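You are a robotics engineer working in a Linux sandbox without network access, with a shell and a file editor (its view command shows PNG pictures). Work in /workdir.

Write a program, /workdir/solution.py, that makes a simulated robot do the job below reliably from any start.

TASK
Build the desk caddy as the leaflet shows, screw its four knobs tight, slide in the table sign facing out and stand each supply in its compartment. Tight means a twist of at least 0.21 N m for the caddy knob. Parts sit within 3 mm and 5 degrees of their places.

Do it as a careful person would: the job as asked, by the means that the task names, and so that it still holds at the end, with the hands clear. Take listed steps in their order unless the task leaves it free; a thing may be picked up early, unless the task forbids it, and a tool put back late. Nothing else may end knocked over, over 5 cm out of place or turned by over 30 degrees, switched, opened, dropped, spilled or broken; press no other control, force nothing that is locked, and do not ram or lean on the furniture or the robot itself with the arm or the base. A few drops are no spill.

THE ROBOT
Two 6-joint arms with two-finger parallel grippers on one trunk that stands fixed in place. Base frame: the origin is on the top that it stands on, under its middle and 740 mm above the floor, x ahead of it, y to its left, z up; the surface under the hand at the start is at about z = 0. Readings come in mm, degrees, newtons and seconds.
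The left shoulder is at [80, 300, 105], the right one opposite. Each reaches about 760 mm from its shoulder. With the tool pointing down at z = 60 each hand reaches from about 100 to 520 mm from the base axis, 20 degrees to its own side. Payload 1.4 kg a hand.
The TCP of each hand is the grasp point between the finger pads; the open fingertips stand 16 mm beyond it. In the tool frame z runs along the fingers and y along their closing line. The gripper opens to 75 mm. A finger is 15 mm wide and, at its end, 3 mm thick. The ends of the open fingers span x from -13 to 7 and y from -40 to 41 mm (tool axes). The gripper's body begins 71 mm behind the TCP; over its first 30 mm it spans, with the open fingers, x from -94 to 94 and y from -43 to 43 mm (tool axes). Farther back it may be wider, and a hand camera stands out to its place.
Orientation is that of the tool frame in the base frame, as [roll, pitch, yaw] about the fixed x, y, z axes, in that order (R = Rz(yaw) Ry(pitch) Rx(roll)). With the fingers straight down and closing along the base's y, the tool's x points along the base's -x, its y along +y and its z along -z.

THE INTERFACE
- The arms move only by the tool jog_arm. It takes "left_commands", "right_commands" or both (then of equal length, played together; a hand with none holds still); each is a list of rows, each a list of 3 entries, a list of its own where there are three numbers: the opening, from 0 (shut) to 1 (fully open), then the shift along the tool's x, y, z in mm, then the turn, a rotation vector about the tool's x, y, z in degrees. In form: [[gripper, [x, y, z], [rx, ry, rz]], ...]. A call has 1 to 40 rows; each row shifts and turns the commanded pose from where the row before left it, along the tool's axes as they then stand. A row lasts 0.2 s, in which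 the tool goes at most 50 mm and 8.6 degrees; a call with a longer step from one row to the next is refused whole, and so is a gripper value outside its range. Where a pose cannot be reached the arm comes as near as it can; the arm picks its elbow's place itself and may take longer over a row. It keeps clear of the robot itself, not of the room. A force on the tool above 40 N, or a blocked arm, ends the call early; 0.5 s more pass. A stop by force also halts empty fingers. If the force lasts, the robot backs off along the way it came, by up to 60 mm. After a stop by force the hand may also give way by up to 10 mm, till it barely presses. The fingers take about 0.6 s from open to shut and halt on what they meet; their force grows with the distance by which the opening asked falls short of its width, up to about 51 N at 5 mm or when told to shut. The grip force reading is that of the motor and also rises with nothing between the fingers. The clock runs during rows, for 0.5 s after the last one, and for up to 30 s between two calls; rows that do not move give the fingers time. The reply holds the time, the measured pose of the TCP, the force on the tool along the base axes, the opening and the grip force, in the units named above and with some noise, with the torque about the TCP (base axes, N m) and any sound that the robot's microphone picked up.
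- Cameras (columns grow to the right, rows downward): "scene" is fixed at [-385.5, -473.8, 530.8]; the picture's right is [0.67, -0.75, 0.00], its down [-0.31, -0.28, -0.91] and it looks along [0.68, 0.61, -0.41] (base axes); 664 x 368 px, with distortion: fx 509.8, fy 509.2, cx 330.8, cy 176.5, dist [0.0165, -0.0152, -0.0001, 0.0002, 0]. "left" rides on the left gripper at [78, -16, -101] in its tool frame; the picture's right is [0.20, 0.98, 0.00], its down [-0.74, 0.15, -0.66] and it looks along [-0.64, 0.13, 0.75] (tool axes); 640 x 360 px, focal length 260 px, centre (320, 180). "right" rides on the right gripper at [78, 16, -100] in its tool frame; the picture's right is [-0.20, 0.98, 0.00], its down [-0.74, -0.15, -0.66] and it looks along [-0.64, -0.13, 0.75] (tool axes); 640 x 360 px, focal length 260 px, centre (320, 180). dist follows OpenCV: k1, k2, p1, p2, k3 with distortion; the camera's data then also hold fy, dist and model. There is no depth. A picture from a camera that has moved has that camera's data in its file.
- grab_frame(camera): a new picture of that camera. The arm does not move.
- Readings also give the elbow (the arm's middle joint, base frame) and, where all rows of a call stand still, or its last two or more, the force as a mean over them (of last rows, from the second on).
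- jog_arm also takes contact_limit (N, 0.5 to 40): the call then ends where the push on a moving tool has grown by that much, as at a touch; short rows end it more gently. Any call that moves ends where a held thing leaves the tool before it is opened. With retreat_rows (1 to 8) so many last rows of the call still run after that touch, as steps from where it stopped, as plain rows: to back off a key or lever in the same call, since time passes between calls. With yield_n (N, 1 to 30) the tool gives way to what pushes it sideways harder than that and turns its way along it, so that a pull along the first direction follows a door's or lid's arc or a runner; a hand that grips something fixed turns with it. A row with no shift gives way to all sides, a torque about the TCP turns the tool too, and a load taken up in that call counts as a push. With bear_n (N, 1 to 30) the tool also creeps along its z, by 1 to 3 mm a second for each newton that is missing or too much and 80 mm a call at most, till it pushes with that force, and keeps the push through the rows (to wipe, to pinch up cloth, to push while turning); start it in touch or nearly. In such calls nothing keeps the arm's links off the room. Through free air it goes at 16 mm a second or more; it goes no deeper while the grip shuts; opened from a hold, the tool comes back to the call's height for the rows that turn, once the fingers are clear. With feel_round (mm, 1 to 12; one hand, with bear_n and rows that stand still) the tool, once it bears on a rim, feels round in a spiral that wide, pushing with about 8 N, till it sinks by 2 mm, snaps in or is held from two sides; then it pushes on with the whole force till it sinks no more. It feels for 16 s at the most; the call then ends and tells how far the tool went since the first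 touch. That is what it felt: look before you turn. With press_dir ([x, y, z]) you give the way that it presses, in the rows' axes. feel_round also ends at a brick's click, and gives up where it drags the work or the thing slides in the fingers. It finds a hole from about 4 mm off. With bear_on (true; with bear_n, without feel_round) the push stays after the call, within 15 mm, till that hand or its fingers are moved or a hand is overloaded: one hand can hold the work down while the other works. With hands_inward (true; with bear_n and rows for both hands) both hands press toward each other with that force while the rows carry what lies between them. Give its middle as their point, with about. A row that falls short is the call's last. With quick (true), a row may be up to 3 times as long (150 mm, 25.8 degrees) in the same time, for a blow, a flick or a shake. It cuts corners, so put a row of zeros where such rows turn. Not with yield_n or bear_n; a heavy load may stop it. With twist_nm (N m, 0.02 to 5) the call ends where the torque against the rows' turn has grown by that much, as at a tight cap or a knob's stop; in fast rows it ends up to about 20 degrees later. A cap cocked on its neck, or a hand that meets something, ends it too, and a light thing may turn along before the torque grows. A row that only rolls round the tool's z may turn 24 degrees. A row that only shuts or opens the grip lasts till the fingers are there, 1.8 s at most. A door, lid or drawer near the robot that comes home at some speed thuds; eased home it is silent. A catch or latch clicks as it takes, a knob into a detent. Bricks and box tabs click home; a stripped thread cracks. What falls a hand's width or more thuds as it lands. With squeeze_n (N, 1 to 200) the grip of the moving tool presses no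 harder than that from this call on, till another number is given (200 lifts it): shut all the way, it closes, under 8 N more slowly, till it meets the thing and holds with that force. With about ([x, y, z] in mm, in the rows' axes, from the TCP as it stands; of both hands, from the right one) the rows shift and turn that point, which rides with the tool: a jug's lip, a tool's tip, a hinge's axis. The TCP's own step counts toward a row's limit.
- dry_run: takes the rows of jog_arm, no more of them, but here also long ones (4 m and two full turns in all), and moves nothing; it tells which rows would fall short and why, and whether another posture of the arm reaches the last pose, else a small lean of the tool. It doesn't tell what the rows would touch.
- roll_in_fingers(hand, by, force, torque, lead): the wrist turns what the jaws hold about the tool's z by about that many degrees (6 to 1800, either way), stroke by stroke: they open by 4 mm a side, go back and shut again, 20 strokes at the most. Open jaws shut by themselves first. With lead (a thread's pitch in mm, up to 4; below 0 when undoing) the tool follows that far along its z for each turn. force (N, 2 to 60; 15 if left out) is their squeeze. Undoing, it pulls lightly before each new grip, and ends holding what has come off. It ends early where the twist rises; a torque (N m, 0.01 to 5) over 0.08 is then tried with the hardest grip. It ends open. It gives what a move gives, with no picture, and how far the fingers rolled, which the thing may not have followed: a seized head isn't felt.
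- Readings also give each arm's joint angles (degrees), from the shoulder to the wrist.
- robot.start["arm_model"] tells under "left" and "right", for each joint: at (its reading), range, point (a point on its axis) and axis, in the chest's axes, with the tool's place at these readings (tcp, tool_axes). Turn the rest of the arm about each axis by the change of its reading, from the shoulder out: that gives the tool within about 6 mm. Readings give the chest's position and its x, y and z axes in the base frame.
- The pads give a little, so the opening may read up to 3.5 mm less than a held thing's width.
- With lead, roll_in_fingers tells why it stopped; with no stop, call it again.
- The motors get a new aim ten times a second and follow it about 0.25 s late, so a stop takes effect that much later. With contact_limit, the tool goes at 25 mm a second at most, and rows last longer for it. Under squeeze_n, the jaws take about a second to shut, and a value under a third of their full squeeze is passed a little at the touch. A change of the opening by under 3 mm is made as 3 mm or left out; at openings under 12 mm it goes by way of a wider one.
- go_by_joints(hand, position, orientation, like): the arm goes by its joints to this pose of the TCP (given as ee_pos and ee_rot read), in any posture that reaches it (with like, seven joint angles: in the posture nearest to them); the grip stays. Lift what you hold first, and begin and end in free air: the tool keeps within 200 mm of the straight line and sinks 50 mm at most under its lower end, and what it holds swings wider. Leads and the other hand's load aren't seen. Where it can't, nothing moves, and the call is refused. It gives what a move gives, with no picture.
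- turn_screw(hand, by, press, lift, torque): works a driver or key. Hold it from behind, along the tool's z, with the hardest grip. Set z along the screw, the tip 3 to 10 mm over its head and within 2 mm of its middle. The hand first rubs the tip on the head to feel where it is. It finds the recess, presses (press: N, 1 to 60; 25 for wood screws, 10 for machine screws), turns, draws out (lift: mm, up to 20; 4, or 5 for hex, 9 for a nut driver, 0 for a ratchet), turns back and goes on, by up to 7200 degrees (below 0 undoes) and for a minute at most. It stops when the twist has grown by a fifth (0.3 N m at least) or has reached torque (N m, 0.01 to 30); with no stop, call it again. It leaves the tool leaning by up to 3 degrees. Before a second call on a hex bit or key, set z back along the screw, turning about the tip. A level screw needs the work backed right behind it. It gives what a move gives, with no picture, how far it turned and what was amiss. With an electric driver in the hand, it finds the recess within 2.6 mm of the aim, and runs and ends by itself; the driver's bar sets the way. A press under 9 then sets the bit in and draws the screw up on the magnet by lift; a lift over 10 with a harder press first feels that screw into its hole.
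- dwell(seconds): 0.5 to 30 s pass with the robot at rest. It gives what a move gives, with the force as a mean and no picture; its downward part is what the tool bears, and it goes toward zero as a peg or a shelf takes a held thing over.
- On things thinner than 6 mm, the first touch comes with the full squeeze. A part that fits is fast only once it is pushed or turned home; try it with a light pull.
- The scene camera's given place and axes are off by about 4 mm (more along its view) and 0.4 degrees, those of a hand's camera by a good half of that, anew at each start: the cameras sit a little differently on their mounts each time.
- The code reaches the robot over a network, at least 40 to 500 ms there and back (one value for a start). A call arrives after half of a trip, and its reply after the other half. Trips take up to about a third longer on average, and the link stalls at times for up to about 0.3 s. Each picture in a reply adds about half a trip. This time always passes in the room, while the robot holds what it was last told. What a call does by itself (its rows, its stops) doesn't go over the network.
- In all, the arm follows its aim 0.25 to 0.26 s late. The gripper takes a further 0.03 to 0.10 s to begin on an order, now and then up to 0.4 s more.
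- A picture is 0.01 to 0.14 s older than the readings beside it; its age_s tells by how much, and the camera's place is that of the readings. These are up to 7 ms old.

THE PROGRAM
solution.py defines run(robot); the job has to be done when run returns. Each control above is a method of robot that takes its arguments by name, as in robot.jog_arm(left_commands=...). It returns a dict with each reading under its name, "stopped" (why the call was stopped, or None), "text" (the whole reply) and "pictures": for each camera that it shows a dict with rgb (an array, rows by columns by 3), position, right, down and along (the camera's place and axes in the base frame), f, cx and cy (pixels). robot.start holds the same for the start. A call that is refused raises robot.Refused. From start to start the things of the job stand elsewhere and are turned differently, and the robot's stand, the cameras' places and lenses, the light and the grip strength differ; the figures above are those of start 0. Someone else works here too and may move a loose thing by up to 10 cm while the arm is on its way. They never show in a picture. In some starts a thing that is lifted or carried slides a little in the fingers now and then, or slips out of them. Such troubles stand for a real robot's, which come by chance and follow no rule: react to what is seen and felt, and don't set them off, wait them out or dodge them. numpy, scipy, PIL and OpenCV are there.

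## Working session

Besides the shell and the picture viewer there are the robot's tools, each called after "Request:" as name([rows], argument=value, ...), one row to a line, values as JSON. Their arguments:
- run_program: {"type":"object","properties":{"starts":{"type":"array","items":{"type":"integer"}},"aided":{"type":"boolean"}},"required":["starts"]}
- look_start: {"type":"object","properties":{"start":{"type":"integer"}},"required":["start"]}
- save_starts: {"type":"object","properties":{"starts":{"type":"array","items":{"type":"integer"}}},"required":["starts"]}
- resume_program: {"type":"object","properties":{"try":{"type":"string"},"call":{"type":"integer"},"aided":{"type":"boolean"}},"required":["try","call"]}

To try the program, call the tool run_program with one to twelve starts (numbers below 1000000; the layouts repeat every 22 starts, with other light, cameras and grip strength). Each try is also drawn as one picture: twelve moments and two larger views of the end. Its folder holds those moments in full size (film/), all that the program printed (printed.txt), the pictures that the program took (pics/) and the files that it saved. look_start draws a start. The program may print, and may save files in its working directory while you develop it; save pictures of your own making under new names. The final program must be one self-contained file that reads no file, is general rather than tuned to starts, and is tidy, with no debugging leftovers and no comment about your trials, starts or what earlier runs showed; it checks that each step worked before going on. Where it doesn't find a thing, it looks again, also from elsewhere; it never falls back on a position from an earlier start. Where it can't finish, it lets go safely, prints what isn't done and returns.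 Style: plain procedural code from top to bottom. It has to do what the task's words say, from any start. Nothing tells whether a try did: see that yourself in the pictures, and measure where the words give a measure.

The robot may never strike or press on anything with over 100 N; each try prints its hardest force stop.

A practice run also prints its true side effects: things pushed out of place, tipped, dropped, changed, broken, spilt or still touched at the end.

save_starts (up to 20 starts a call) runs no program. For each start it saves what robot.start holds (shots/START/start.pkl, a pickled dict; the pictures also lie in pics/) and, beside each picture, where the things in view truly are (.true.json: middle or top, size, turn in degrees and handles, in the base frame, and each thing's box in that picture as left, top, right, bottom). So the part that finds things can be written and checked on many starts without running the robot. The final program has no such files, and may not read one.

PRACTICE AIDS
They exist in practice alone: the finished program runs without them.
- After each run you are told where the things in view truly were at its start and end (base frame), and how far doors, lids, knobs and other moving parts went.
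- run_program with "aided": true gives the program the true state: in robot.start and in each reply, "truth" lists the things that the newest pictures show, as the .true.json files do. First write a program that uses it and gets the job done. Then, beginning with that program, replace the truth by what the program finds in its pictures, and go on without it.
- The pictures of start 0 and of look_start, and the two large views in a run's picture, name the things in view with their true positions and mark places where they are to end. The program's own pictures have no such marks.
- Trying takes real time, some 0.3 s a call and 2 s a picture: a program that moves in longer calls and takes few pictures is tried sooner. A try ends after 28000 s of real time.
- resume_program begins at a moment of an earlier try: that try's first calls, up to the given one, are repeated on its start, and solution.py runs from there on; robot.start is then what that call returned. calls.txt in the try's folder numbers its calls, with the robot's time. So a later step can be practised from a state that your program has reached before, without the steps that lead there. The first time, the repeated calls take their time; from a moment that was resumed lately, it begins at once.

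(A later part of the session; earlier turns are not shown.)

```bash
cd /workdir && cat src/e_looking.py src/f_survey.py
```

```text
# ---------------------------------------------------------------- looking with the hand cameras

VIEW_SLOPES = np.array([1.23, 0.69], np.float32)
ON_TABLE = [30, 30, 2.5, 0.7, 0.7, 20]
IN_FINGERS = [1.5, 1, 0.7, 0.5, 1.0, 0.5]
SLIDES = np.array([pose([x, 0, z], spin(Y, turn)) for x in range(-8, 9, 2) for z in range(-8, 17, 2) for turn in range(-18, 19, 3)])


def look(job, hand):
    picture, width = job["robot"].grab_frame(camera=hand)["pictures"][hand], job["reading"][hand + "_gripper_width"]
    view = dict(rgb=picture["rgb"], like=colour_maps(picture["rgb"], job["tint"][hand]), focal=picture["f"],
                centre=np.array([picture["cx"], picture["cy"]]) - 0.5, hand=hand, joints=motor_joints(job, hand),
                fingers=finger_model(width), free=open_view(job, hand, width))
    place_camera(job, view)
    if job["held"][hand]:
        job["held"][hand]["pose"] = view["tool"] @ job["held"][hand]["grip"]
    return view


def place_camera(job, view):
    view["tool"] = true_pose(job, view["hand"], view["joints"])
    view["camera"] = view["tool"] @ job["mount"][view["hand"]]


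def scene(job, view, thing):
    """The thing, followed by all that may hide it in this view or lie behind it."""
    around = standing_things(job) + [t for t in [job["held"][view["hand"]]] if t]
    near = [t for t in around if t is not thing and np.linalg.norm((t["pose"] - thing["pose"])[:2, 3]) < 170]
    return [thing, dict(model=view["fingers"], pose=view["tool"])] + near


def measure_tint(job, views):
    """Learns how the table looks to a camera: it fills most of the ground near the robot."""
    places = table_places(20).reshape(-1, 3)
    places = places[(places[:, X] < NEAREST_LEAFLET) & (np.abs(places[:, Y]) < NEAREST_WALL)]
    found = np.hstack([log_colours(v["rgb"])[:, *nearest_pixels(v, places[sight_of(v["camera"], v["free"], places) > 0.1])]
                       for v in views])
    tint = job["tint"][views[0]["hand"]] = np.median(found[:, found[2] > np.median(found[2]) - 0.4], 1)
    for view in views:
        view["like"] = colour_maps(view["rgb"], tint)


def measure_mount(job, views):
    """Finds where the camera really sits on its hand from the outline of the open fingers."""
    hand, found = views[0]["hand"], []
    for view in views:
        place_camera(job, view)
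        fingers = dict(model=view["fingers"], pose=view["tool"])
        share = fit(view, [fingers], [2.5, 2.5, 2.5, 0.25, 0.25, 0.25], stages=[(match_by_colour, 16)] + ROUGH_TO_FINE)
        found.append((share, inv(fingers["pose"]) @ view["camera"]))
    job["mount"][hand] = max(found, key=lambda f: f[0])[1]


def open_view(job, hand, width):
    """A coarse picture of where the hand does not block its camera's view."""
    grid = np.stack(np.meshgrid(np.linspace(-1, 1, 80) * VIEW_SLOPES[0], np.linspace(-1, 1, 45) * VIEW_SLOPES[1], [1.0]), -1)
    mount, held = job["mount"][hand], job["held"][hand]
    bodies = [dict(model=finger_model(width), pose=np.eye(4))] + ([dict(held, pose=held["grip"])] if held else [])
    free = cast(bodies, mount[:3, 3], grid.reshape(-1, 3) @ mount[:3, :3].T)[1] < 0
    return cv2.erode(free.reshape(45, 80).astype(np.uint8), np.ones((3, 3)), borderValue=0)


def sight_of(cameras, free, points):
    """How well a camera at each of these poses sees each point: 0 if hidden, 1 if near and from above."""
    local = apply(inv(cameras), points).astype(np.float32)
    slopes = local[..., :2] / np.maximum(local[..., 2:], 1) / VIEW_SLOPES
    columns, rows = np.moveaxis(((np.clip(slopes, -1, 1) + 1) * [39.5, 22]).round().astype(int), -1, 0)
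    distance = np.linalg.norm(local, axis=-1)
    return free[rows, columns] * np.minimum(1, (300 / distance) ** 2) * ramp(cameras[..., 2, 3:] / distance, 0.15, 0.6)


def viewpoints(job, hand, points, count=1500):
    """Free postures that see some of these points, and how well each sees each of them."""
    q = job["random"].uniform([-140, -65, 15, 10, 50, -110], [140, 75, 150, 82, 130, 110], (30000, 6))
    tools = true_pose(job, hand, q)
    useful = (tools[:, 2, 2] < -0.55) & (tools[:, 2, 3] > job["floor"] + 25) & (tools[:, 2, 3] < 340)
    q, cameras = q[useful], tools[useful] @ job["mount"][hand]
    width = job["reading"][hand + "_gripper_width"]
    free = open_view(job, hand, width)
    promise = sight_of(cameras, free, points[::1 + len(points) // 40]).mean(1)
    chosen = np.argsort(-promise * job["random"].uniform(0.2, 1, len(q)))[:count]
    gaps, heights = clearance(job, hand, q[chosen], width, job["held"][hand])
    chosen = chosen[(promise[chosen] > 0) & (gaps > 30) & (heights > job["floor"] + 10)]
    return q[chosen], sight_of(cameras[chosen], free, points)


def effort(job, hand, postures):
    return np.abs(postures - job["aim"][hand]).sum(-1)


def look_over(job, hand, points, count, earlier=()):
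    """Takes pictures that together show these points best, beyond what the earlier ones show."""
    postures, sight = viewpoints(job, hand, points, 4000)
    known = sum((sight_of(v["camera"], v["free"], points) for v in earlier), np.zeros(len(points)))
    wanted, views = np.ones(len(postures)), []
    for _ in range(4 * count * (len(postures) > 0)):
        gain = wanted * (np.log(known + sight + 0.1) - np.log(known + 0.1)).sum(1)
        best = np.argmax(gain / (600 + effort(job, hand, postures)))
        wanted *= ramp(np.abs(postures - postures[best]).sum(1), 0, 90)
        if travel_if_free(job, hand, postures[best]):
            views.append(look(job, hand))
            known = known + sight[best]
        if len(views) == count:
            break
    return views


# ---------------------------------------------------------------- calibration

def solve_errors(job, sightings):
    """Joint errors and shifts of both arms, and the base's place, that explain all sightings of the base."""
    base = job["caddy"]
    usual = np.tile([3, 3, 3, 3, 3, 3, 4, 4, 4.0], 2)

    def misfit(x):
        errors = dict(job, error=dict(left=x[:9], right=x[9:18]))
        found = np.array([true_pose(errors, hand, q) @ seen for hand, q, seen, _ in sightings])
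        noise = np.array([s[3] for s in sightings])[:, None] * [0.7, 0.7, 0.7, 0.25, 0.25, 0.2]
        return np.r_[(offset(upright(x[18], x[19], 0, x[20]), found) / noise).ravel(), x[:18] / usual]

    start = np.r_[job["error"]["left"], job["error"]["right"], base["pose"][:2, 3], yaw_of(base["pose"])]
    x = least_squares(misfit, start, loss="soft_l1", f_scale=2).x
    job["error"] = dict(left=x[:9], right=x[9:18])
    base["pose"] = upright(x[18], x[19], 0, x[20])


def most_telling(job, hand, postures, done):
    """The posture whose picture adds most to what is known about the arm's errors."""
    def slopes(q):
        def base_seen(error):
            return inv(true_pose(dict(error={hand: error}), hand, q)) @ job["caddy"]["pose"]
        return np.stack([offset(base_seen(np.zeros(9)), base_seen(e)) for e in np.eye(9)], -1) / np.c_[[1, 1, 1, 0.3, 0.3, 0.3]]

    known = np.eye(9) / 9 + sum((s.T @ s for s in map(slopes, done)), np.zeros((9, 9)))
    new = slopes(postures)
    gain = np.linalg.slogdet(known + np.swapaxes(new, 1, 2) @ new)[1]
    return postures[np.argmax(gain - 0.004 * effort(job, hand, postures))]


def sight_base(job, view, sightings, span):
    """Fits the base freely to this view and, if it is there, learns from it."""
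    seen = dict(job["caddy"])
    bodies = [seen, dict(model=view["fingers"], pose=view["tool"])]
    for reach, step, turns, blur in ((span, 6, range(-12, 13, 4), 5), (9, 3, (-3, 0, 3), 3)):
        poses = shifted(seen["pose"], reach, step, turns)
        seen["pose"] = poses[outline_scores(view, bodies, poses, blur).argmax()]
    share = fit(view, bodies, [30, 30, 20, 5, 5, 10], stages=[(match_by_colour, 14)] * 2 + ROUGH_TO_FINE)
    note("sight base", view["hand"], share, colour_share(view, bodies), offset(job["caddy"]["pose"], seen["pose"]))
    if share < 0.5 or colour_share(view, bodies) < 0.5:
        return False
    away = np.linalg.norm((view["camera"] - seen["pose"])[:3, 3])
    sightings.append((view["hand"], view["joints"], inv(view["tool"]) @ seen["pose"], max(1, (away / 280) ** 2)))
    solve_errors(job, sightings)
    return True


def calibrate(job, hand, sightings, views):
    """Looks at the base from several postures to learn how the real hand differs from its readings."""
    done, outline = [], np.array([(x, y, 10) for x in (-75, 0, 75) for y in (-75, 0, 75)])
    for attempt in range(14):
        if attempt in (0, 2):
            postures, sight = viewpoints(job, hand, apply(job["caddy"]["pose"], outline), 3000)
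            whole = sight.min(1)
            postures = postures[whole > max(0.12, 0.5 * whole.max(initial=0))][:250]
        if len(done) == 8 or len(postures) == 0:
            break
        q = most_telling(job, hand, postures, done)
        postures = postures[(postures != q).any(1)]
        if travel_if_free(job, hand, q):
            views.append(look(job, hand))
            if sight_base(job, views[-1], sightings, 72 if len(done) < 3 else 24):
                done.append(views[-1]["joints"])
    return len(done) >= 4


# ---------------------------------------------------------------- finding one thing again

def groove_signs(view, bodies):
    """For each quarter turn of a post, evidence that its grooves are on those sides, from its top and its faces."""
    eye, solid = view["camera"][:3, 3], dict(model=SOLID_POST, pose=bodies[0]["pose"])
    signs = np.zeros(4)
    for k, side in enumerate(solid["pose"] @ pose(R=spin(Z, 90.0 * np.arange(4)))):
        spots = [(8.5, 66)] * 2
        if apply(inv(side), eye)[X] - 12 > 0.6 * abs(apply(inv(side), eye)[Y]):
            spots += [(12, z) for z in (25, 35, 45, 55)]
        points = apply(side, np.array([(x, y, z) for x, z in spots for y in (0, -7.5, 7.5)]))
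        pixels = project(view, points)
        seen = (inside(view, pixels) & (cast([solid] + bodies[1:], eye, points - eye)[0] > 0.99)).reshape(-1, 3).all(1)
        colours = np.log(sample(view["rgb"], pixels[None])[0] + 6).reshape(-1, 3, 3)
        contrast = np.linalg.norm(colours[:, :1] - colours[:, 1:], axis=2).min(1)
        signs[k] = (np.minimum(contrast, 0.5) - 0.17)[seen].sum()
    return signs + np.roll(signs, -1)


def face_signs(view, ways, around):
    """Evidence for each of two ways round of a plate, from the patches where they would look different."""
    outline = np.vstack([project(view, apply(way["pose"], way["model"]["points"])) for way in ways])
    (u0, v0), (u1, v1) = np.clip([outline.min(0), outline.max(0)], 0, np.array(view["rgb"].shape[1::-1]) - 1).astype(int)
    rows, columns = np.mgrid[v0:v1 + 1, u0:u1 + 1]
    directions, expected = rays(view, np.stack([columns, rows], -1).reshape(-1, 2)), []
    for way in ways:
        _, who, colour = cast([way] + around, view["camera"][:3, 3], directions)
        expected.append(np.where(who == 0, colour, OTHER).reshape(rows.shape))
    differ = ndimage.binary_opening(expected[0] != expected[1], np.ones((2, 2)))
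    return np.array([(view["like"][mine, rows, columns] - 0.5)[differ & (mine != OTHER)].sum(dtype=float) / 30 for mine in expected])


def has_heading(thing):
    return len(thing["model"]["low"]) > 0 or thing["rest"][Z, Z] < 0.9


def likely_starts(view, bodies, span):
    """Poses within span from which to fit the first body, the most promising first."""
    thing = bodies[0]
    start, turns = thing["pose"], range(-45, 45, 9) if thing["model"] is POST else range(-20, 21, 4)
    for reach, step, angles, blur in [(span, 8, range(-42, 43, 6), 6)] * (span > 40) + [(min(span, 28), 4, turns, 4)] * (span > 10):
        poses = shifted(start, reach, step, angles if has_heading(thing) else [0])
        poses = poses[np.argsort(-outline_scores(view, [dict(thing, pose=start)] + bodies[1:], poses, blur))]
        start = poses[0]
    yield start
    if span > 10:
        yield thing["pose"]
        for _ in range(min(4, len(poses) // 30)):
            poses = poses[np.abs(offset(poses[0], poses)).max(1) > 7]
            yield poses[0]


def fit_on_table(view, thing, around, span, tries, turn=0):
    """A copy of the thing, turned about its own upright, at the pose within span that fits the view best."""
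    flip, fits = upright(0, 0, 0, turn), []
    thing = dict(thing, pose=thing["pose"] @ flip, rest=thing["rest"] @ flip)
    leeway = own_axes(thing["rest"], ON_TABLE) * [1, 1, 1, 1, 1, 1 if len(thing["model"]["low"]) else 1e-3]
    for start in likely_starts(view, [thing] + around, span):
        seen, poses = dict(thing, pose=start), shifted(start, 4, 1.5, (-3, 0, 3) if has_heading(thing) else [0])
        seen["pose"] = poses[outline_scores(view, [seen] + around, poses, 2).argmax()]
        expected = raised(levelled(seen["pose"], seen["rest"]), np.clip((seen["pose"] - seen["rest"])[Z, 3], -5, 5))
        seen["share"] = fit(view, [seen] + around, leeway, expected, ROUGH_TO_FINE[1:])
        seen["match"] = seen["share"] * colour_share(view, [seen] + around)
        fits.append(seen)
        if seen["share"] > 0.75 and seen["match"] > 0.4 or len(fits) == tries:
            break
    return max(fits, key=lambda seen: seen["share"] + seen["match"])


def locate(job, view, thing, span=6, tries=1):
    """Fits a standing thing to this view within span of where it was; tells how well it matches, 0 if it is not there."""
    around = scene(job, view, thing)[1:] + [rack_of(thing)] * thing["rack"]
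    seen, count = fit_on_table(view, thing, around, span, tries), len(thing["signs"])
    if count > 1:
        if count == 2:
            signs = face_signs(view, [seen, fit_on_table(view, thing, around, span, tries, 180)], around)
        else:
            signs = groove_signs(view, [seen] + around)
        signs = np.maximum(signs - signs.max(), -3) * min(1.0, 200 / np.linalg.norm((view["camera"] - seen["pose"])[:3, 3])) ** 2
        note("signs", signs, thing["signs"])
        signs += thing["signs"] * (np.abs(offset(thing["pose"], seen["pose"])) < 25).all()
        if signs.argmax():
            seen = fit_on_table(view, seen, around, 12, tries, 360 / count * signs.argmax())
        seen["signs"] = np.roll(signs, -signs.argmax())
    note("locate", thing["name"], seen["share"], seen["match"] / max(seen["share"], 0.01), offset(thing["pose"], seen["pose"]))
    if seen["share"] < 0.4 or seen["match"] < 0.3 * seen["share"]:
        return 0
    thing.update(seen)
    return seen["match"]


def own_axes(T, leeway):
    """A leeway along and about the outer axes, put into those of the pose T."""
    return (np.reshape(leeway, (2, 3)) @ np.abs(T[:3, :3])).ravel()


def locate_in_hand(job, view, thing):
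    """Fits the held thing to this view, also as if it had slid; tells whether it is in the fingers.

    Between flat pads it can only shift in their plane and turn about their closing line.
    The grip is the median of the last fits that agree.
    """
    tool, around, fits = view["tool"], scene(job, view, thing)[1:], []
    slides = tool @ SLIDES @ thing["flat grip"]
    slid = slides[outline_scores(view, [thing] + around, slides, 2).argmax()]
    for start, expected, rough in ((thing["pose"], tool @ thing["flat grip"], ROUGH_TO_FINE[2:3]), (slid, slid, ROUGH_TO_FINE[1:3])):
        bodies = [dict(thing, pose=start)] + around
        fit(view, bodies, own_axes(thing["grip"], IN_FINGERS) * own_axes(thing["grip"], [1, 0.3, 1, 0.2, 1, 0.2]), expected, rough)
        share = fit(view, bodies, own_axes(thing["grip"], IN_FINGERS), expected, ROUGH_TO_FINE[3:])
        colours = colour_share(view, bodies)
        fits.append((share * colours * (share > 0.4 and colours > 0.3), inv(tool) @ bodies[0]["pose"]))
    match, grip = fits[int(fits[1][0] > 1.2 * fits[0][0])]
    note("in hand", thing["name"], fits[0][0], fits[1][0], offset(thing["grip"], grip), offset(thing["flat grip"], grip))
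    if not match:
        return False
    if np.abs(offset(thing["grip"], grip)).max() > 2:
        thing["flat grip"], thing["fits"] = flat_grip(inv(thing["flat grip"]), inv(grip)), []
    thing["fits"] = thing["fits"][-4:] + [offset(thing["flat grip"], grip)]
    thing["grip"] = nudge(thing["flat grip"], np.median(thing["fits"], 0))
    thing["pose"] = tool @ thing["grip"]
    return True


def flat_grip(grasp, found):
    """A thing's pose in the tool frame, by the grasp nearest to the found one that has the pads flat as in the given one."""
    return inv(nudge(grasp, offset(grasp, found) * [1, 0, 1, 0, 1, 0]))
# ---------------------------------------------------------------- finding everything on the table

def table_places(step):
    """A grid over the part of the table that the arms may reach."""
    return np.stack(np.meshgrid(np.arange(-100, 721, step), np.arange(-1000, 1061, step), [0.0], indexing="ij"), -1)[:, :, 0]


def seen_at(view, image, points):
    """The image's values where these points appear."""
    return sample(image, project(view, points.reshape(-1, 3)).reshape(-1, points.shape[-2], 2)).reshape(points.shape[:-1])


def widened(view, colour, pixels):
    return cv2.dilate(view["like"][colour].astype(np.float32), np.ones((pixels, pixels)))


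def base_guesses(views):
    """Poses at which a view shows a wooden square with the four stripes round it, the best first."""
    guesses, places = [], table_places(10).reshape(-1, 3)
    inner = np.array([(x, y, FLOOR) for x in (-40, 0, 40) for y in (-40, 0, 40)])
    stripe = np.array([(x, y, FLOOR) for x in (-22, 0, 22) for y in (-54, -63, -72)])
    for view in views:
        sight = sight_of(view["camera"], view["free"], places)
        near = np.flatnonzero((sight > 0.15) & (places[:, X] < 480))
        near = near[seen_at(view, view["like"][WOOD], places[near, None] + inner).mean(1) > 0.5] if len(near) else near
        if len(near):
            poses = (pose(places[near])[:, None] @ pose(R=spin(Z, np.arange(0, 360.0, 10))))[:800].reshape(-1, 4, 4)
            stripes = [seen_at(view, widened(view, colour, 5), apply(poses @ upright(0, 0, 0, 90 * k), stripe))
                       for k, colour in enumerate((RED, YELLOW, GREEN, BLUE))]
            scores = np.reshape(stripes, (4, -1, 3, 3)).max(3).mean((0, 2))
            scores *= seen_at(view, view["like"][WOOD], apply(poses, inner)).mean(1)
            guesses.append((scores.max() * sight[near[scores.argmax() // 36]] ** 0.2, poses[scores.argmax()], view))
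    return sorted(guesses, key=lambda guess: -guess[0])


def nearest_hands(job, place):
    return sorted(job["hands"], key=lambda hand: np.linalg.norm(arm_root(hand) - place))


def places_near(hand, radius):
    places = table_places(45).reshape(-1, 3)
    return places[(np.linalg.norm(places - arm_root(hand), axis=1) < radius) & (places[:, X] < 560)]


def get_bearings(job):
    """Looks over the table with both hands, finds the base and calibrates on it; returns the views."""
    views, sightings = [], []
    open_views = {hand: [look(job, hand)] for hand in SIDE}
    for hand in SIDE:
        park(job, hand)
        open_views[hand].append(look(job, hand))
        set_opening(job, hand, 0)
    for _ in range(3):
        for hand in SIDE:
            views += look_over(job, hand, places_near(hand, 680), 8, [v for v in views if v["hand"] == hand])
            measure_tint(job, [v for v in views + open_views[hand] if v["hand"] == hand])
            measure_mount(job, open_views[hand])
        for view in views:
            place_camera(job, view)
        for score, job["caddy"]["pose"], view in base_guesses(views)[:6]:
            note("base guess", score, job["caddy"]["pose"][:2, 3], yaw_of(job["caddy"]["pose"]))
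            if sight_base(job, view, sightings, 18):
                break
        if sightings:
            break
    else:
        raise RuntimeError("the base is nowhere to be seen")
    job["caddy"]["state"] = "loose"
    for hand in nearest_hands(job, job["caddy"]["pose"][:3, 3]):
        if not calibrate(job, hand, sightings, views):
            job["hands"].remove(hand)
    for view in views:
        place_camera(job, view)
    return [view for view in views if view["hand"] in job["hands"]]
```

```bash
cd /workdir && cat src/g_finding.py src/h_planning.py
```

```text
def table_share(views, points):
    """For each point, how much of the sight of it goes through to the bare table."""
    sight, table = np.zeros((2, len(points)))
    for view in views:
        weight = clear_sight(view, points)
        weight = weight ** 2 * (weight > 0.04)
        sight, table = sight + weight, table + weight * view["like"][TABLE][nearest_pixels(view, points)]
    return table / (sight + 1e-9)


def map_room(job, views):
    """Notes where the leaflets and the walls begin, and where the table is covered by something unknown."""
    for view in views:
        note_cover(job, view)
    places = table_places(10)
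    x, y = places[:, 0, X], places[0, :, Y]
    bare = table_share(views, places.reshape(-1, 3)).reshape(len(x), len(y)) > 0.15
    covered = ~ndimage.binary_opening(bare, np.ones((3, 3))) & (x > NEAREST_LEAFLET)[:, None]
    far = np.where(ndimage.binary_opening(covered, np.ones((7, 9))), x[:, None], x[-1]).min(0) - 5
    job["far edge"], job["back wall"] = (y, ndimage.minimum_filter1d(far, 5)), np.percentile(far, 85)
    lanes = y[bare[x < NEAREST_LEAFLET].mean(0) > 0.25]
    job["side edges"] = (lanes.min(initial=-NEAREST_WALL), lanes.max(initial=NEAREST_WALL))
    job["clutter"] = KDTree(places[~bare][is_vacant(job, places[~bare], 25), :2])


def note_cover(job, view):
    """Notes for each pixel how far off the nearest known thing is that covers it."""
    view["cover"] = np.full(view["rgb"].shape[:2], 1e4, np.float32)
    middles = [(apply(inv(view["camera"]) @ t["pose"], t["model"]["points"].mean(0)), t) for t in standing_things(job)]
    for middle, thing in sorted(middles, key=lambda m: -m[0][Z]):
        if middle[Z] > 80:
            outline = project(view, apply(thing["pose"], thing["model"]["points"])).astype(np.int32)
            cv2.fillConvexPoly(view["cover"], cv2.convexHull(outline), float(middle[Z]))


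def clear_sight(view, points):
    """How well the view shows each point, where no known thing is in the way."""
    depth = apply(inv(view["camera"]), points)[..., Z]
    return sight_of(view["camera"], view["free"], points) * (depth < view["cover"][nearest_pixels(view, points)])


def agreement(views, poses, marks, colours):
    """For each pose, how well the views agree that these marks have one of these colours."""
    points = apply(poses, np.array(marks, float))
    sight, match = np.full(points.shape[:2], 0.1), np.zeros(points.shape[:2])
    for view in views:
        near = np.flatnonzero(sight_of(view["camera"], view["free"], points[:, 0]) > 0.06)
        weight = clear_sight(view, points[near].reshape(-1, 3)).reshape(-1, len(marks))
        image = np.max([widened(view, colour, 4) for colour in colours], 0)
        sight[near] += weight
        match[near] += weight * image[nearest_pixels(view, points[near])].T
    return (match / sight).mean(1)


def is_vacant(job, places, margin=8):
    """Which of these places on the table are not taken by anything known."""
    spots = places[:, None] * [1, 1, 0] + [0, 0, 8]
    return np.min([gap_to_room(job, spots, 0)] + [gap_to_thing(t, spots, margin) for t in standing_things(job)], 0) > 0


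def solitude(job, places):
    """Less than 1 for places within something large and unknown."""
    return 1 - 0.5 * ramp(job["clutter"].query_ball_point(places[:, :2], 60, return_length=True), 20, 50)


def likely_poses(job, views, thing):
    """Where the thing may be, the best first: its colours are there and not round about."""
    marks, colours, (reach, _, top) = thing["marks"], thing["colours"], thing["model"]["bounds"][1]
    places = table_places(6).reshape(-1, 3)
    places = places[is_vacant(job, places)]
    first = agreement(views, pose(places) @ thing["rest"], marks[(marks[:, :2] == 0).all(1)], colours)
    first -= agreement(views, pose(places + [0, 0, top + 15]), [(0, 0, 0)], colours) / 2
    places = places[np.argsort(-first * solitude(job, places))[:max(1, min(700, (first > 0.2).sum()))]]
    poses = (pose(places)[:, None] @ turned(thing["rest"], range(0, 360, 10) if has_heading(thing) else [0])).reshape(-1, 4, 4)
    about = [*(spin(Z, np.arange(0, 360.0, 90)) @ [reach + 14, 0, 0.7 * top]), (0, 0, top + 14)]
    scores = (agreement(views, poses, marks, colours) - agreement(views, poses, about, colours)) * solitude(job, poses[:, :3, 3])
    if thing["rack"]:
        scores *= ramp(agreement(views, poses, RACK_MARKS, [BROWN]), -0.1, 0.5)
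    found = []
    while len(found) < 5 + thing["count"] and scores.max() > 0.15:
        found.append(poses[scores.argmax()])
        note("likely", thing["name"], scores.max(), found[-1][:2, 3], yaw_of(found[-1]))
        scores[np.linalg.norm((poses - found[-1])[:, :2, 3], axis=1) < 35] = 0
    return found


def confirm(job, views, thing):
    """Fits the thing to the views that show its supposed place best; tells how well they bear it out."""
    corners, marks = apply(thing["pose"], np.array(thing["model"]["bounds"])), apply(thing["pose"], thing["marks"])
    sights = np.array([sight_of(v["camera"], v["free"], corners).min() * (clear_sight(v, marks) > 0).mean() for v in views])
    places, matches = [], []
    for n in np.argsort(-sights)[:min(6, (sights > 0.06).sum())]:
        matches.append(locate(job, views[n], thing, 12))
        if matches[-1]:
            places.append(thing["pose"][:3, 3].copy())
            thing["pose"] = levelled(pose(np.median(places, 0), thing["pose"][:3, :3]), thing["rest"])
    note("confirm", thing["name"], thing["pose"][:2, 3], np.array(matches))
    return sum(sorted(matches)[-3:]) / np.clip(len(matches), 1.3, 3)


def find(job, views, kind):
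    """Looks in the views for the lost things of this kind."""
    for rest in kind["rests"]:
        lost, candidates = [t for t in lost_things(job) if t["name"] == kind["name"]], []
        for view in views if lost else []:
            note_cover(job, view)
        for guess in likely_poses(job, views, dict(lost[0], rest=rest)) if lost else []:
            seen = dict(lost[0], rest=rest, pose=guess, signs=0 * lost[0]["signs"], state="loose")
            candidates.append((confirm(job, views, seen), seen))
        for match, seen in sorted(candidates, key=lambda c: -c[0]):
            if lost and match > 0.45 and is_vacant(job, seen["pose"][None, :3, 3])[0]:
                lost.pop(0).update(seen)
                job["racks"] += [rack_of(seen)] * seen["rack"]
                note("found", seen["name"], match, seen["pose"][:3, 3], yaw_of(seen["pose"]), seen["signs"])


def lost_things(job):
    return [t for t in job["things"] if t["state"] == "lost"]


def find_caddy(job, views):
    """Looks in the views for the caddy near where it was."""
    seen = [dict(job["caddy"]) for _ in views]
    matches = [locate(job, view, caddy, 112) for view, caddy in zip(views, seen)]
    if max(matches, default=0) > 0.4:
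        job["caddy"].update(seen[np.argmax(matches)], state="loose")


def look_round(job, places, count, earlier=()):
    """Takes up to count pictures of these places with each hand that is near them."""
    views = []
    for hand in job["hands"]:
        near = places[np.linalg.norm(places - arm_root(hand), axis=1) < 660]
        if len(near) > len(places) / 5:
            views += look_over(job, hand, near[::1 + len(near) // 400], count, [*earlier, *views])
    return views


def survey(job):
    """Maps the table and finds the things on it, with closer looks at all that is not bare table."""
    views = get_bearings(job)
    map_room(job, views)
    for _ in range(3):
        views += look_round(job, np.pad(job["clutter"].data, ((0, 0), (0, 1))), 4, views)
        for kind in KINDS:
            find(job, views, kind)
        map_room(job, views)
        if not lost_things(job):
            break
    job["floor"] = OVER_CLUTTER


def search(job, thing):
    """Looks for a lost thing, first round where it was last seen and then farther off."""
    job["floor"], views, places = OVER_EVERYTHING, [], table_places(25).reshape(-1, 3)
    for hand in [hand for hand in job["hands"] if not job["held"][hand]]:
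        job["opening"][hand] = 0
    for radius, count in ((150, 3), (300, 4), (2000, 8)):
        near = places[np.linalg.norm(places - thing.get("pose", job["caddy"]["pose"])[:3, 3], axis=1) < radius]
        views += look_round(job, near[gap_to_room(job, near[:, None], 0) > 0], count, views)
        if thing is job["caddy"]:
            find_caddy(job, views)
        else:
            find(job, views, thing)
        if thing["state"] != "lost":
            job["floor"] = OVER_CLUTTER
            return
    raise RuntimeError(f"the {thing['name']} is nowhere to be seen")


# ---------------------------------------------------------------- choosing hand, grasp and seat

EASY, WAY_IN, WAY_OUT, LIFT, STROKE_STEP = 2.7, 20, 12, 25, 7.0
CADDY_OUTLINE = np.array([(x, y, 8) for x in range(-70, 71, 20) for y in range(-70, 71, 20) if 70 in (abs(x), abs(y))], float)


def supposing(job, thing, T):
    """The job as it would be with the thing at this pose, and that thing."""
    moved = dict(thing, pose=T)
    things = [moved if t is thing else t for t in job["things"]]
    return dict(job, things=things, caddy=things[0]), moved


def tilt_of(tools):
    return np.degrees(np.arccos(np.clip(-tools[..., Z, Z], -1, 1)))


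def strain(job, hand, tools, width, ignore=None):
    """For each row of tool poses, how near it comes to the joints' limits and to things; infinite if too near."""
    q = joints_to_reach(job, hand, tools)
    room, gap = joint_room(q).min(1), np.zeros(len(q))
    within = room > 3
    if within.any():
        gaps, heights = clearance(job, hand, q[within].reshape(-1, 6), width, ignore=ignore)
        gap[within] = np.minimum(gaps, 4 * heights).reshape(within.sum(), -1).min(1)
    chance = job["random"].uniform(0, min(job["troubles"], 4) / 2, len(q))
    return np.where(gap > 0, 1.5 * ramp(room, 16, 3) + ramp(gap, 7, 0) + tilt_of(tools[:, 0]) / 50 + chance, np.inf)


def strain_to_take(job, hand, thing, grasps):
    at = thing["pose"] @ grasps
    before = at @ pose([0, 0, -thing["standoff"]])
    eyes = (before @ job["mount"][hand])[:, None, :3, 3]
    sight_lines = eyes + np.linspace(0.3, 1, 20)[:, None] * (apply(thing["pose"], thing["marks"][0]) - eyes)
    hidden = ramp(gap_to_things(dict(job, racks=[]), sight_lines, np.zeros(20), thing), 12, 0)
    return strain(job, hand, np.stack([at, before, raised(at, LIFT)], 1), thing["thickness"] + WAY_IN) + hidden


def waiting_height(job, thing):
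    """How high over its seat a thing is clear of all that is in the caddy."""
    return max(thing["entry"] + 20, job["caddy"]["model"]["bounds"][1][Z] + 10 - thing["seats"][0][Z, 3])


def strain_to_seat(job, hand, thing, seats, grasps):
    """The strain for each seat with each grasp; the camera should see much of the caddy from over the seat."""
    tools, which = np.unique((seats[:, None] @ grasps).reshape(-1, 4, 4).round(5), axis=0, return_inverse=True)
    at, caddy = job["caddy"]["pose"] @ raised(tools, thing["release"]), job["caddy"]["pose"]
    over = raised(at, waiting_height(job, thing) - thing["release"])
    cost = strain(job, hand, np.stack([at, over] + [turned(at, a) for a in thing["swing"]], 1), thing["thickness"] + WAY_OUT)
    seen = sight_of(over @ job["mount"][hand], open_view(job, hand, thing["thickness"]), apply(caddy, CADDY_OUTLINE)) > 0
    cost += 2 * ramp(seen.mean(1), 0.5, 0.15) + np.where((tilt_of(at) > thing["steepest"]) | (seen.mean(1) < 0.15), np.inf, 0)
    return cost[which].reshape(len(seats), -1)


def is_in(thing):
    return thing["state"] in ("started", "built")


def free_seats(job, thing):
    taken = [t["seat"][:3, 3] for t in job["things"] if is_in(t) and t["name"] == thing["name"]]
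    return np.array([s for s in thing["seats"] if all(np.linalg.norm(s[:3, 3] - place) > 20 for place in taken)])


def ways_to_take(job, things):
    """For each hand that can take one of the things, or holds it: the hand, the thing, the grasps and their strain."""
    ways = [(hand, held, inv(held["grip"])[None], np.zeros(1)) for hand, held in job["held"].items() if held]
    for hand in job["hands"] if not ways else []:
        for thing in things:
            cost = strain_to_take(job, hand, thing, thing["grasps"])
            if np.isfinite(cost).any():
                ways.append((hand, thing, thing["grasps"][np.isfinite(cost)], cost[np.isfinite(cost)]))
    return sorted(ways, key=lambda way: way[3].min())


def best_way(job, ways):
    """The least strain with which a thing can be built in, and the hand, thing, grasp and seat for it."""
    best = (np.inf,)
    for hand, thing, grasps, taking in ways:
        if taking.min() < best[0]:
            seats = free_seats(job, thing)
            cost = taking + strain_to_seat(job, hand, thing, seats, grasps)
            seat, grasp = np.unravel_index(cost.argmin(), cost.shape)
            if cost.min() < best[0]:
                best = (cost.min(), hand, thing, grasps[grasp], seats[seat])
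    return best


def gap_on_table(job, points, ignore):
    """For each row of points near the table, the least gap to things, fixtures and whatever else lies about."""
    radii = np.zeros(points.shape[1])
    clutter = job["clutter"].query(points[..., :2])[0].min(1)
    return np.minimum.reduce([gap_to_things(job, points, radii, ignore), gap_to_fixtures(job, points, radii), clutter,
                              gap_to_balls(points, radii, COLUMN_BALLS[:, :3], COLUMN_BALLS[:, 3] + 25)])


def slide_path(start, goal):
    """Poses by which the caddy slides and turns from start to goal, both included."""
    shift, turn = (goal - start)[:3, 3], wrap(yaw_of(goal) - yaw_of(start))
    shares = np.linspace(0, 1, int(max(np.linalg.norm(shift) / 8, abs(turn) / 4)) + 2)
    return pose(shares[:, None] * shift) @ turned(start, shares * turn)


def best_handle(job, goal):
    """The least strain with which the caddy can be slid to the goal, and the hand, part and grasp for it."""
    caddy, best = job["caddy"], (np.inf,)
    path = slide_path(caddy["pose"], goal)
    gaps = gap_on_table(job, apply(path, CADDY_OUTLINE), caddy)
    if gaps.min() < min(10, gaps[0] - 1):
        return best
    for hand in [hand for hand in job["hands"] if not job["held"][hand]]:
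        for part in [t for t in job["things"] if t["state"] == "built" and len(t["handles"])]:
            grasps = part["seat"] @ part["handles"]
            along = path[::3] @ grasps[:, None]
            along = np.concatenate([along, (goal @ grasps)[:, None], raised(goal @ grasps, 50)[:, None]], 1)
            at = caddy["pose"] @ grasps
            cost = strain(job, hand, np.stack([at, at @ pose([0, 0, -part["standoff"]])], 1), part["thickness"] + WAY_IN)
            cost += strain(job, hand, along, part["thickness"] + WAY_IN, caddy)
            if cost.min() < best[0]:
                best = (cost.min(), hand, part, grasps[cost.argmin()])
    return best


def best_slide(job, ways, limit):
    """The best new pose for the caddy if, with the trouble of getting there, it makes the strain less than the limit."""
    caddy, best = job["caddy"], None
    goals = shifted(caddy["pose"], 70, 35, range(-150, 151, 15))
    steps = offset(caddy["pose"], goals)
    trouble = 1 + np.linalg.norm(steps[:, :2], axis=1) / 50 + np.abs(steps[:, 5]) / 120
    for n in np.argsort(trouble):
        if trouble[n] + ways[0][3].min() > limit:
            break
        handle = best_handle(job, goals[n])
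        if np.isfinite(handle[0]):
            cost = trouble[n] + handle[0] / 3 + best_way(supposing(job, caddy, goals[n])[0], ways[:2])[0]
            if cost < limit:
                limit, best = cost - 0.3, handle[1:] + (goals[n],)
    return limit, best


def free_spots(job, thing, count):
    """Upright poses for the thing on bare parts of the table, drawn by chance."""
    places = job["random"].uniform([40, -750, 0], [400, 750, 0], (40 * count, 3))
    places = places[gap_on_table(job, places[:, None] + [0, 0, 15], thing) > 55][:count]
    return pose(places, spin(Z, job["random"].uniform(0, 360, len(places))))


def best_relay(job, ways, limit):
    """The best spot to stand a thing on and take it anew, if that makes the strain less than the limit."""
    best = None
    for hand, thing, grasps, taking in [way for way in ways if not way[1]["rack"]][:2]:
        spots = free_spots(job, thing, 300)
        for spot in spots[np.argsort(np.linalg.norm((spots - job["caddy"]["pose"])[:, :2, 3], axis=1))[:150]]:
            there, moved = supposing(dict(job, held=dict.fromkeys(SIDE)), thing, spot)
            bringing = 2 + taking + strain_to_take(there, hand, moved, grasps)
            if bringing.min() + 0.5 < limit:
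                cost = bringing.min() + best_way(there, ways_to_take(there, [moved]))[0]
                if cost < limit:
                    limit, best = cost - 0.3, (hand, thing, grasps[bringing.argmin()], spot)
    return limit, best


def best_stroke(job, knob):
    """The hand that can turn farthest round a knob on its stud, and its grasps along that clockwise stroke."""
    grasps, strokes = turned(raised(knob["seat"] @ knob["grasps"][0], 1), np.arange(360, -360, -STROKE_STEP)), []
    tools = job["caddy"]["pose"] @ grasps
    for hand in job["hands"]:
        free = np.isfinite(strain(job, hand, np.stack([tools, raised(tools, knob["standoff"])], 1), knob["thickness"] + WAY_IN))
        free &= np.minimum(*(joint_room(joints_to_reach(job, hand, raised(tools, z))) for z in (0, -40))) > 9
        strokes += [(hand, knob, grasps[stretch]) for stretch in ndimage.find_objects(ndimage.label(free)[0])]
    strokes = [stroke for stroke in strokes if len(stroke[2]) > 7]
    if not strokes:
        raise RuntimeError("no hand can turn the knob")
    return max(strokes, key=lambda stroke: len(stroke[2]) + 5 * (stroke[0] == job["at work"]))


def choose(job, things):
    """What to do next toward building in one of these things: a function and its arguments."""
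    for knob in [t for t in things if t["state"] == "started"]:
        return tighten, best_stroke(job, knob)
    ways = ways_to_take(job, things)
    if not ways:
        raise RuntimeError("no hand can take the " + things[0]["name"])
    limit, *way = best_way(job, ways)
    note("direct", things[0]["name"], limit)
    choice = (build, way) if way else None
    for action, planner in ((slide_caddy, best_slide), (relay, best_relay)) if limit > EASY else ():
        limit, plan = planner(job, ways, min(limit, 12))
        choice = (action, plan) if plan else choice
    if not choice:
        raise RuntimeError(f"no hand can bring the {things[0]['name']} to its seat")
    note("choice", choice[0].__name__, choice[1][0], choice[1][1]["name"], limit, tilt_of(choice[1][2]), choice[1][3][:2, 3], yaw_of(choice[1][3]))
    return choice
```

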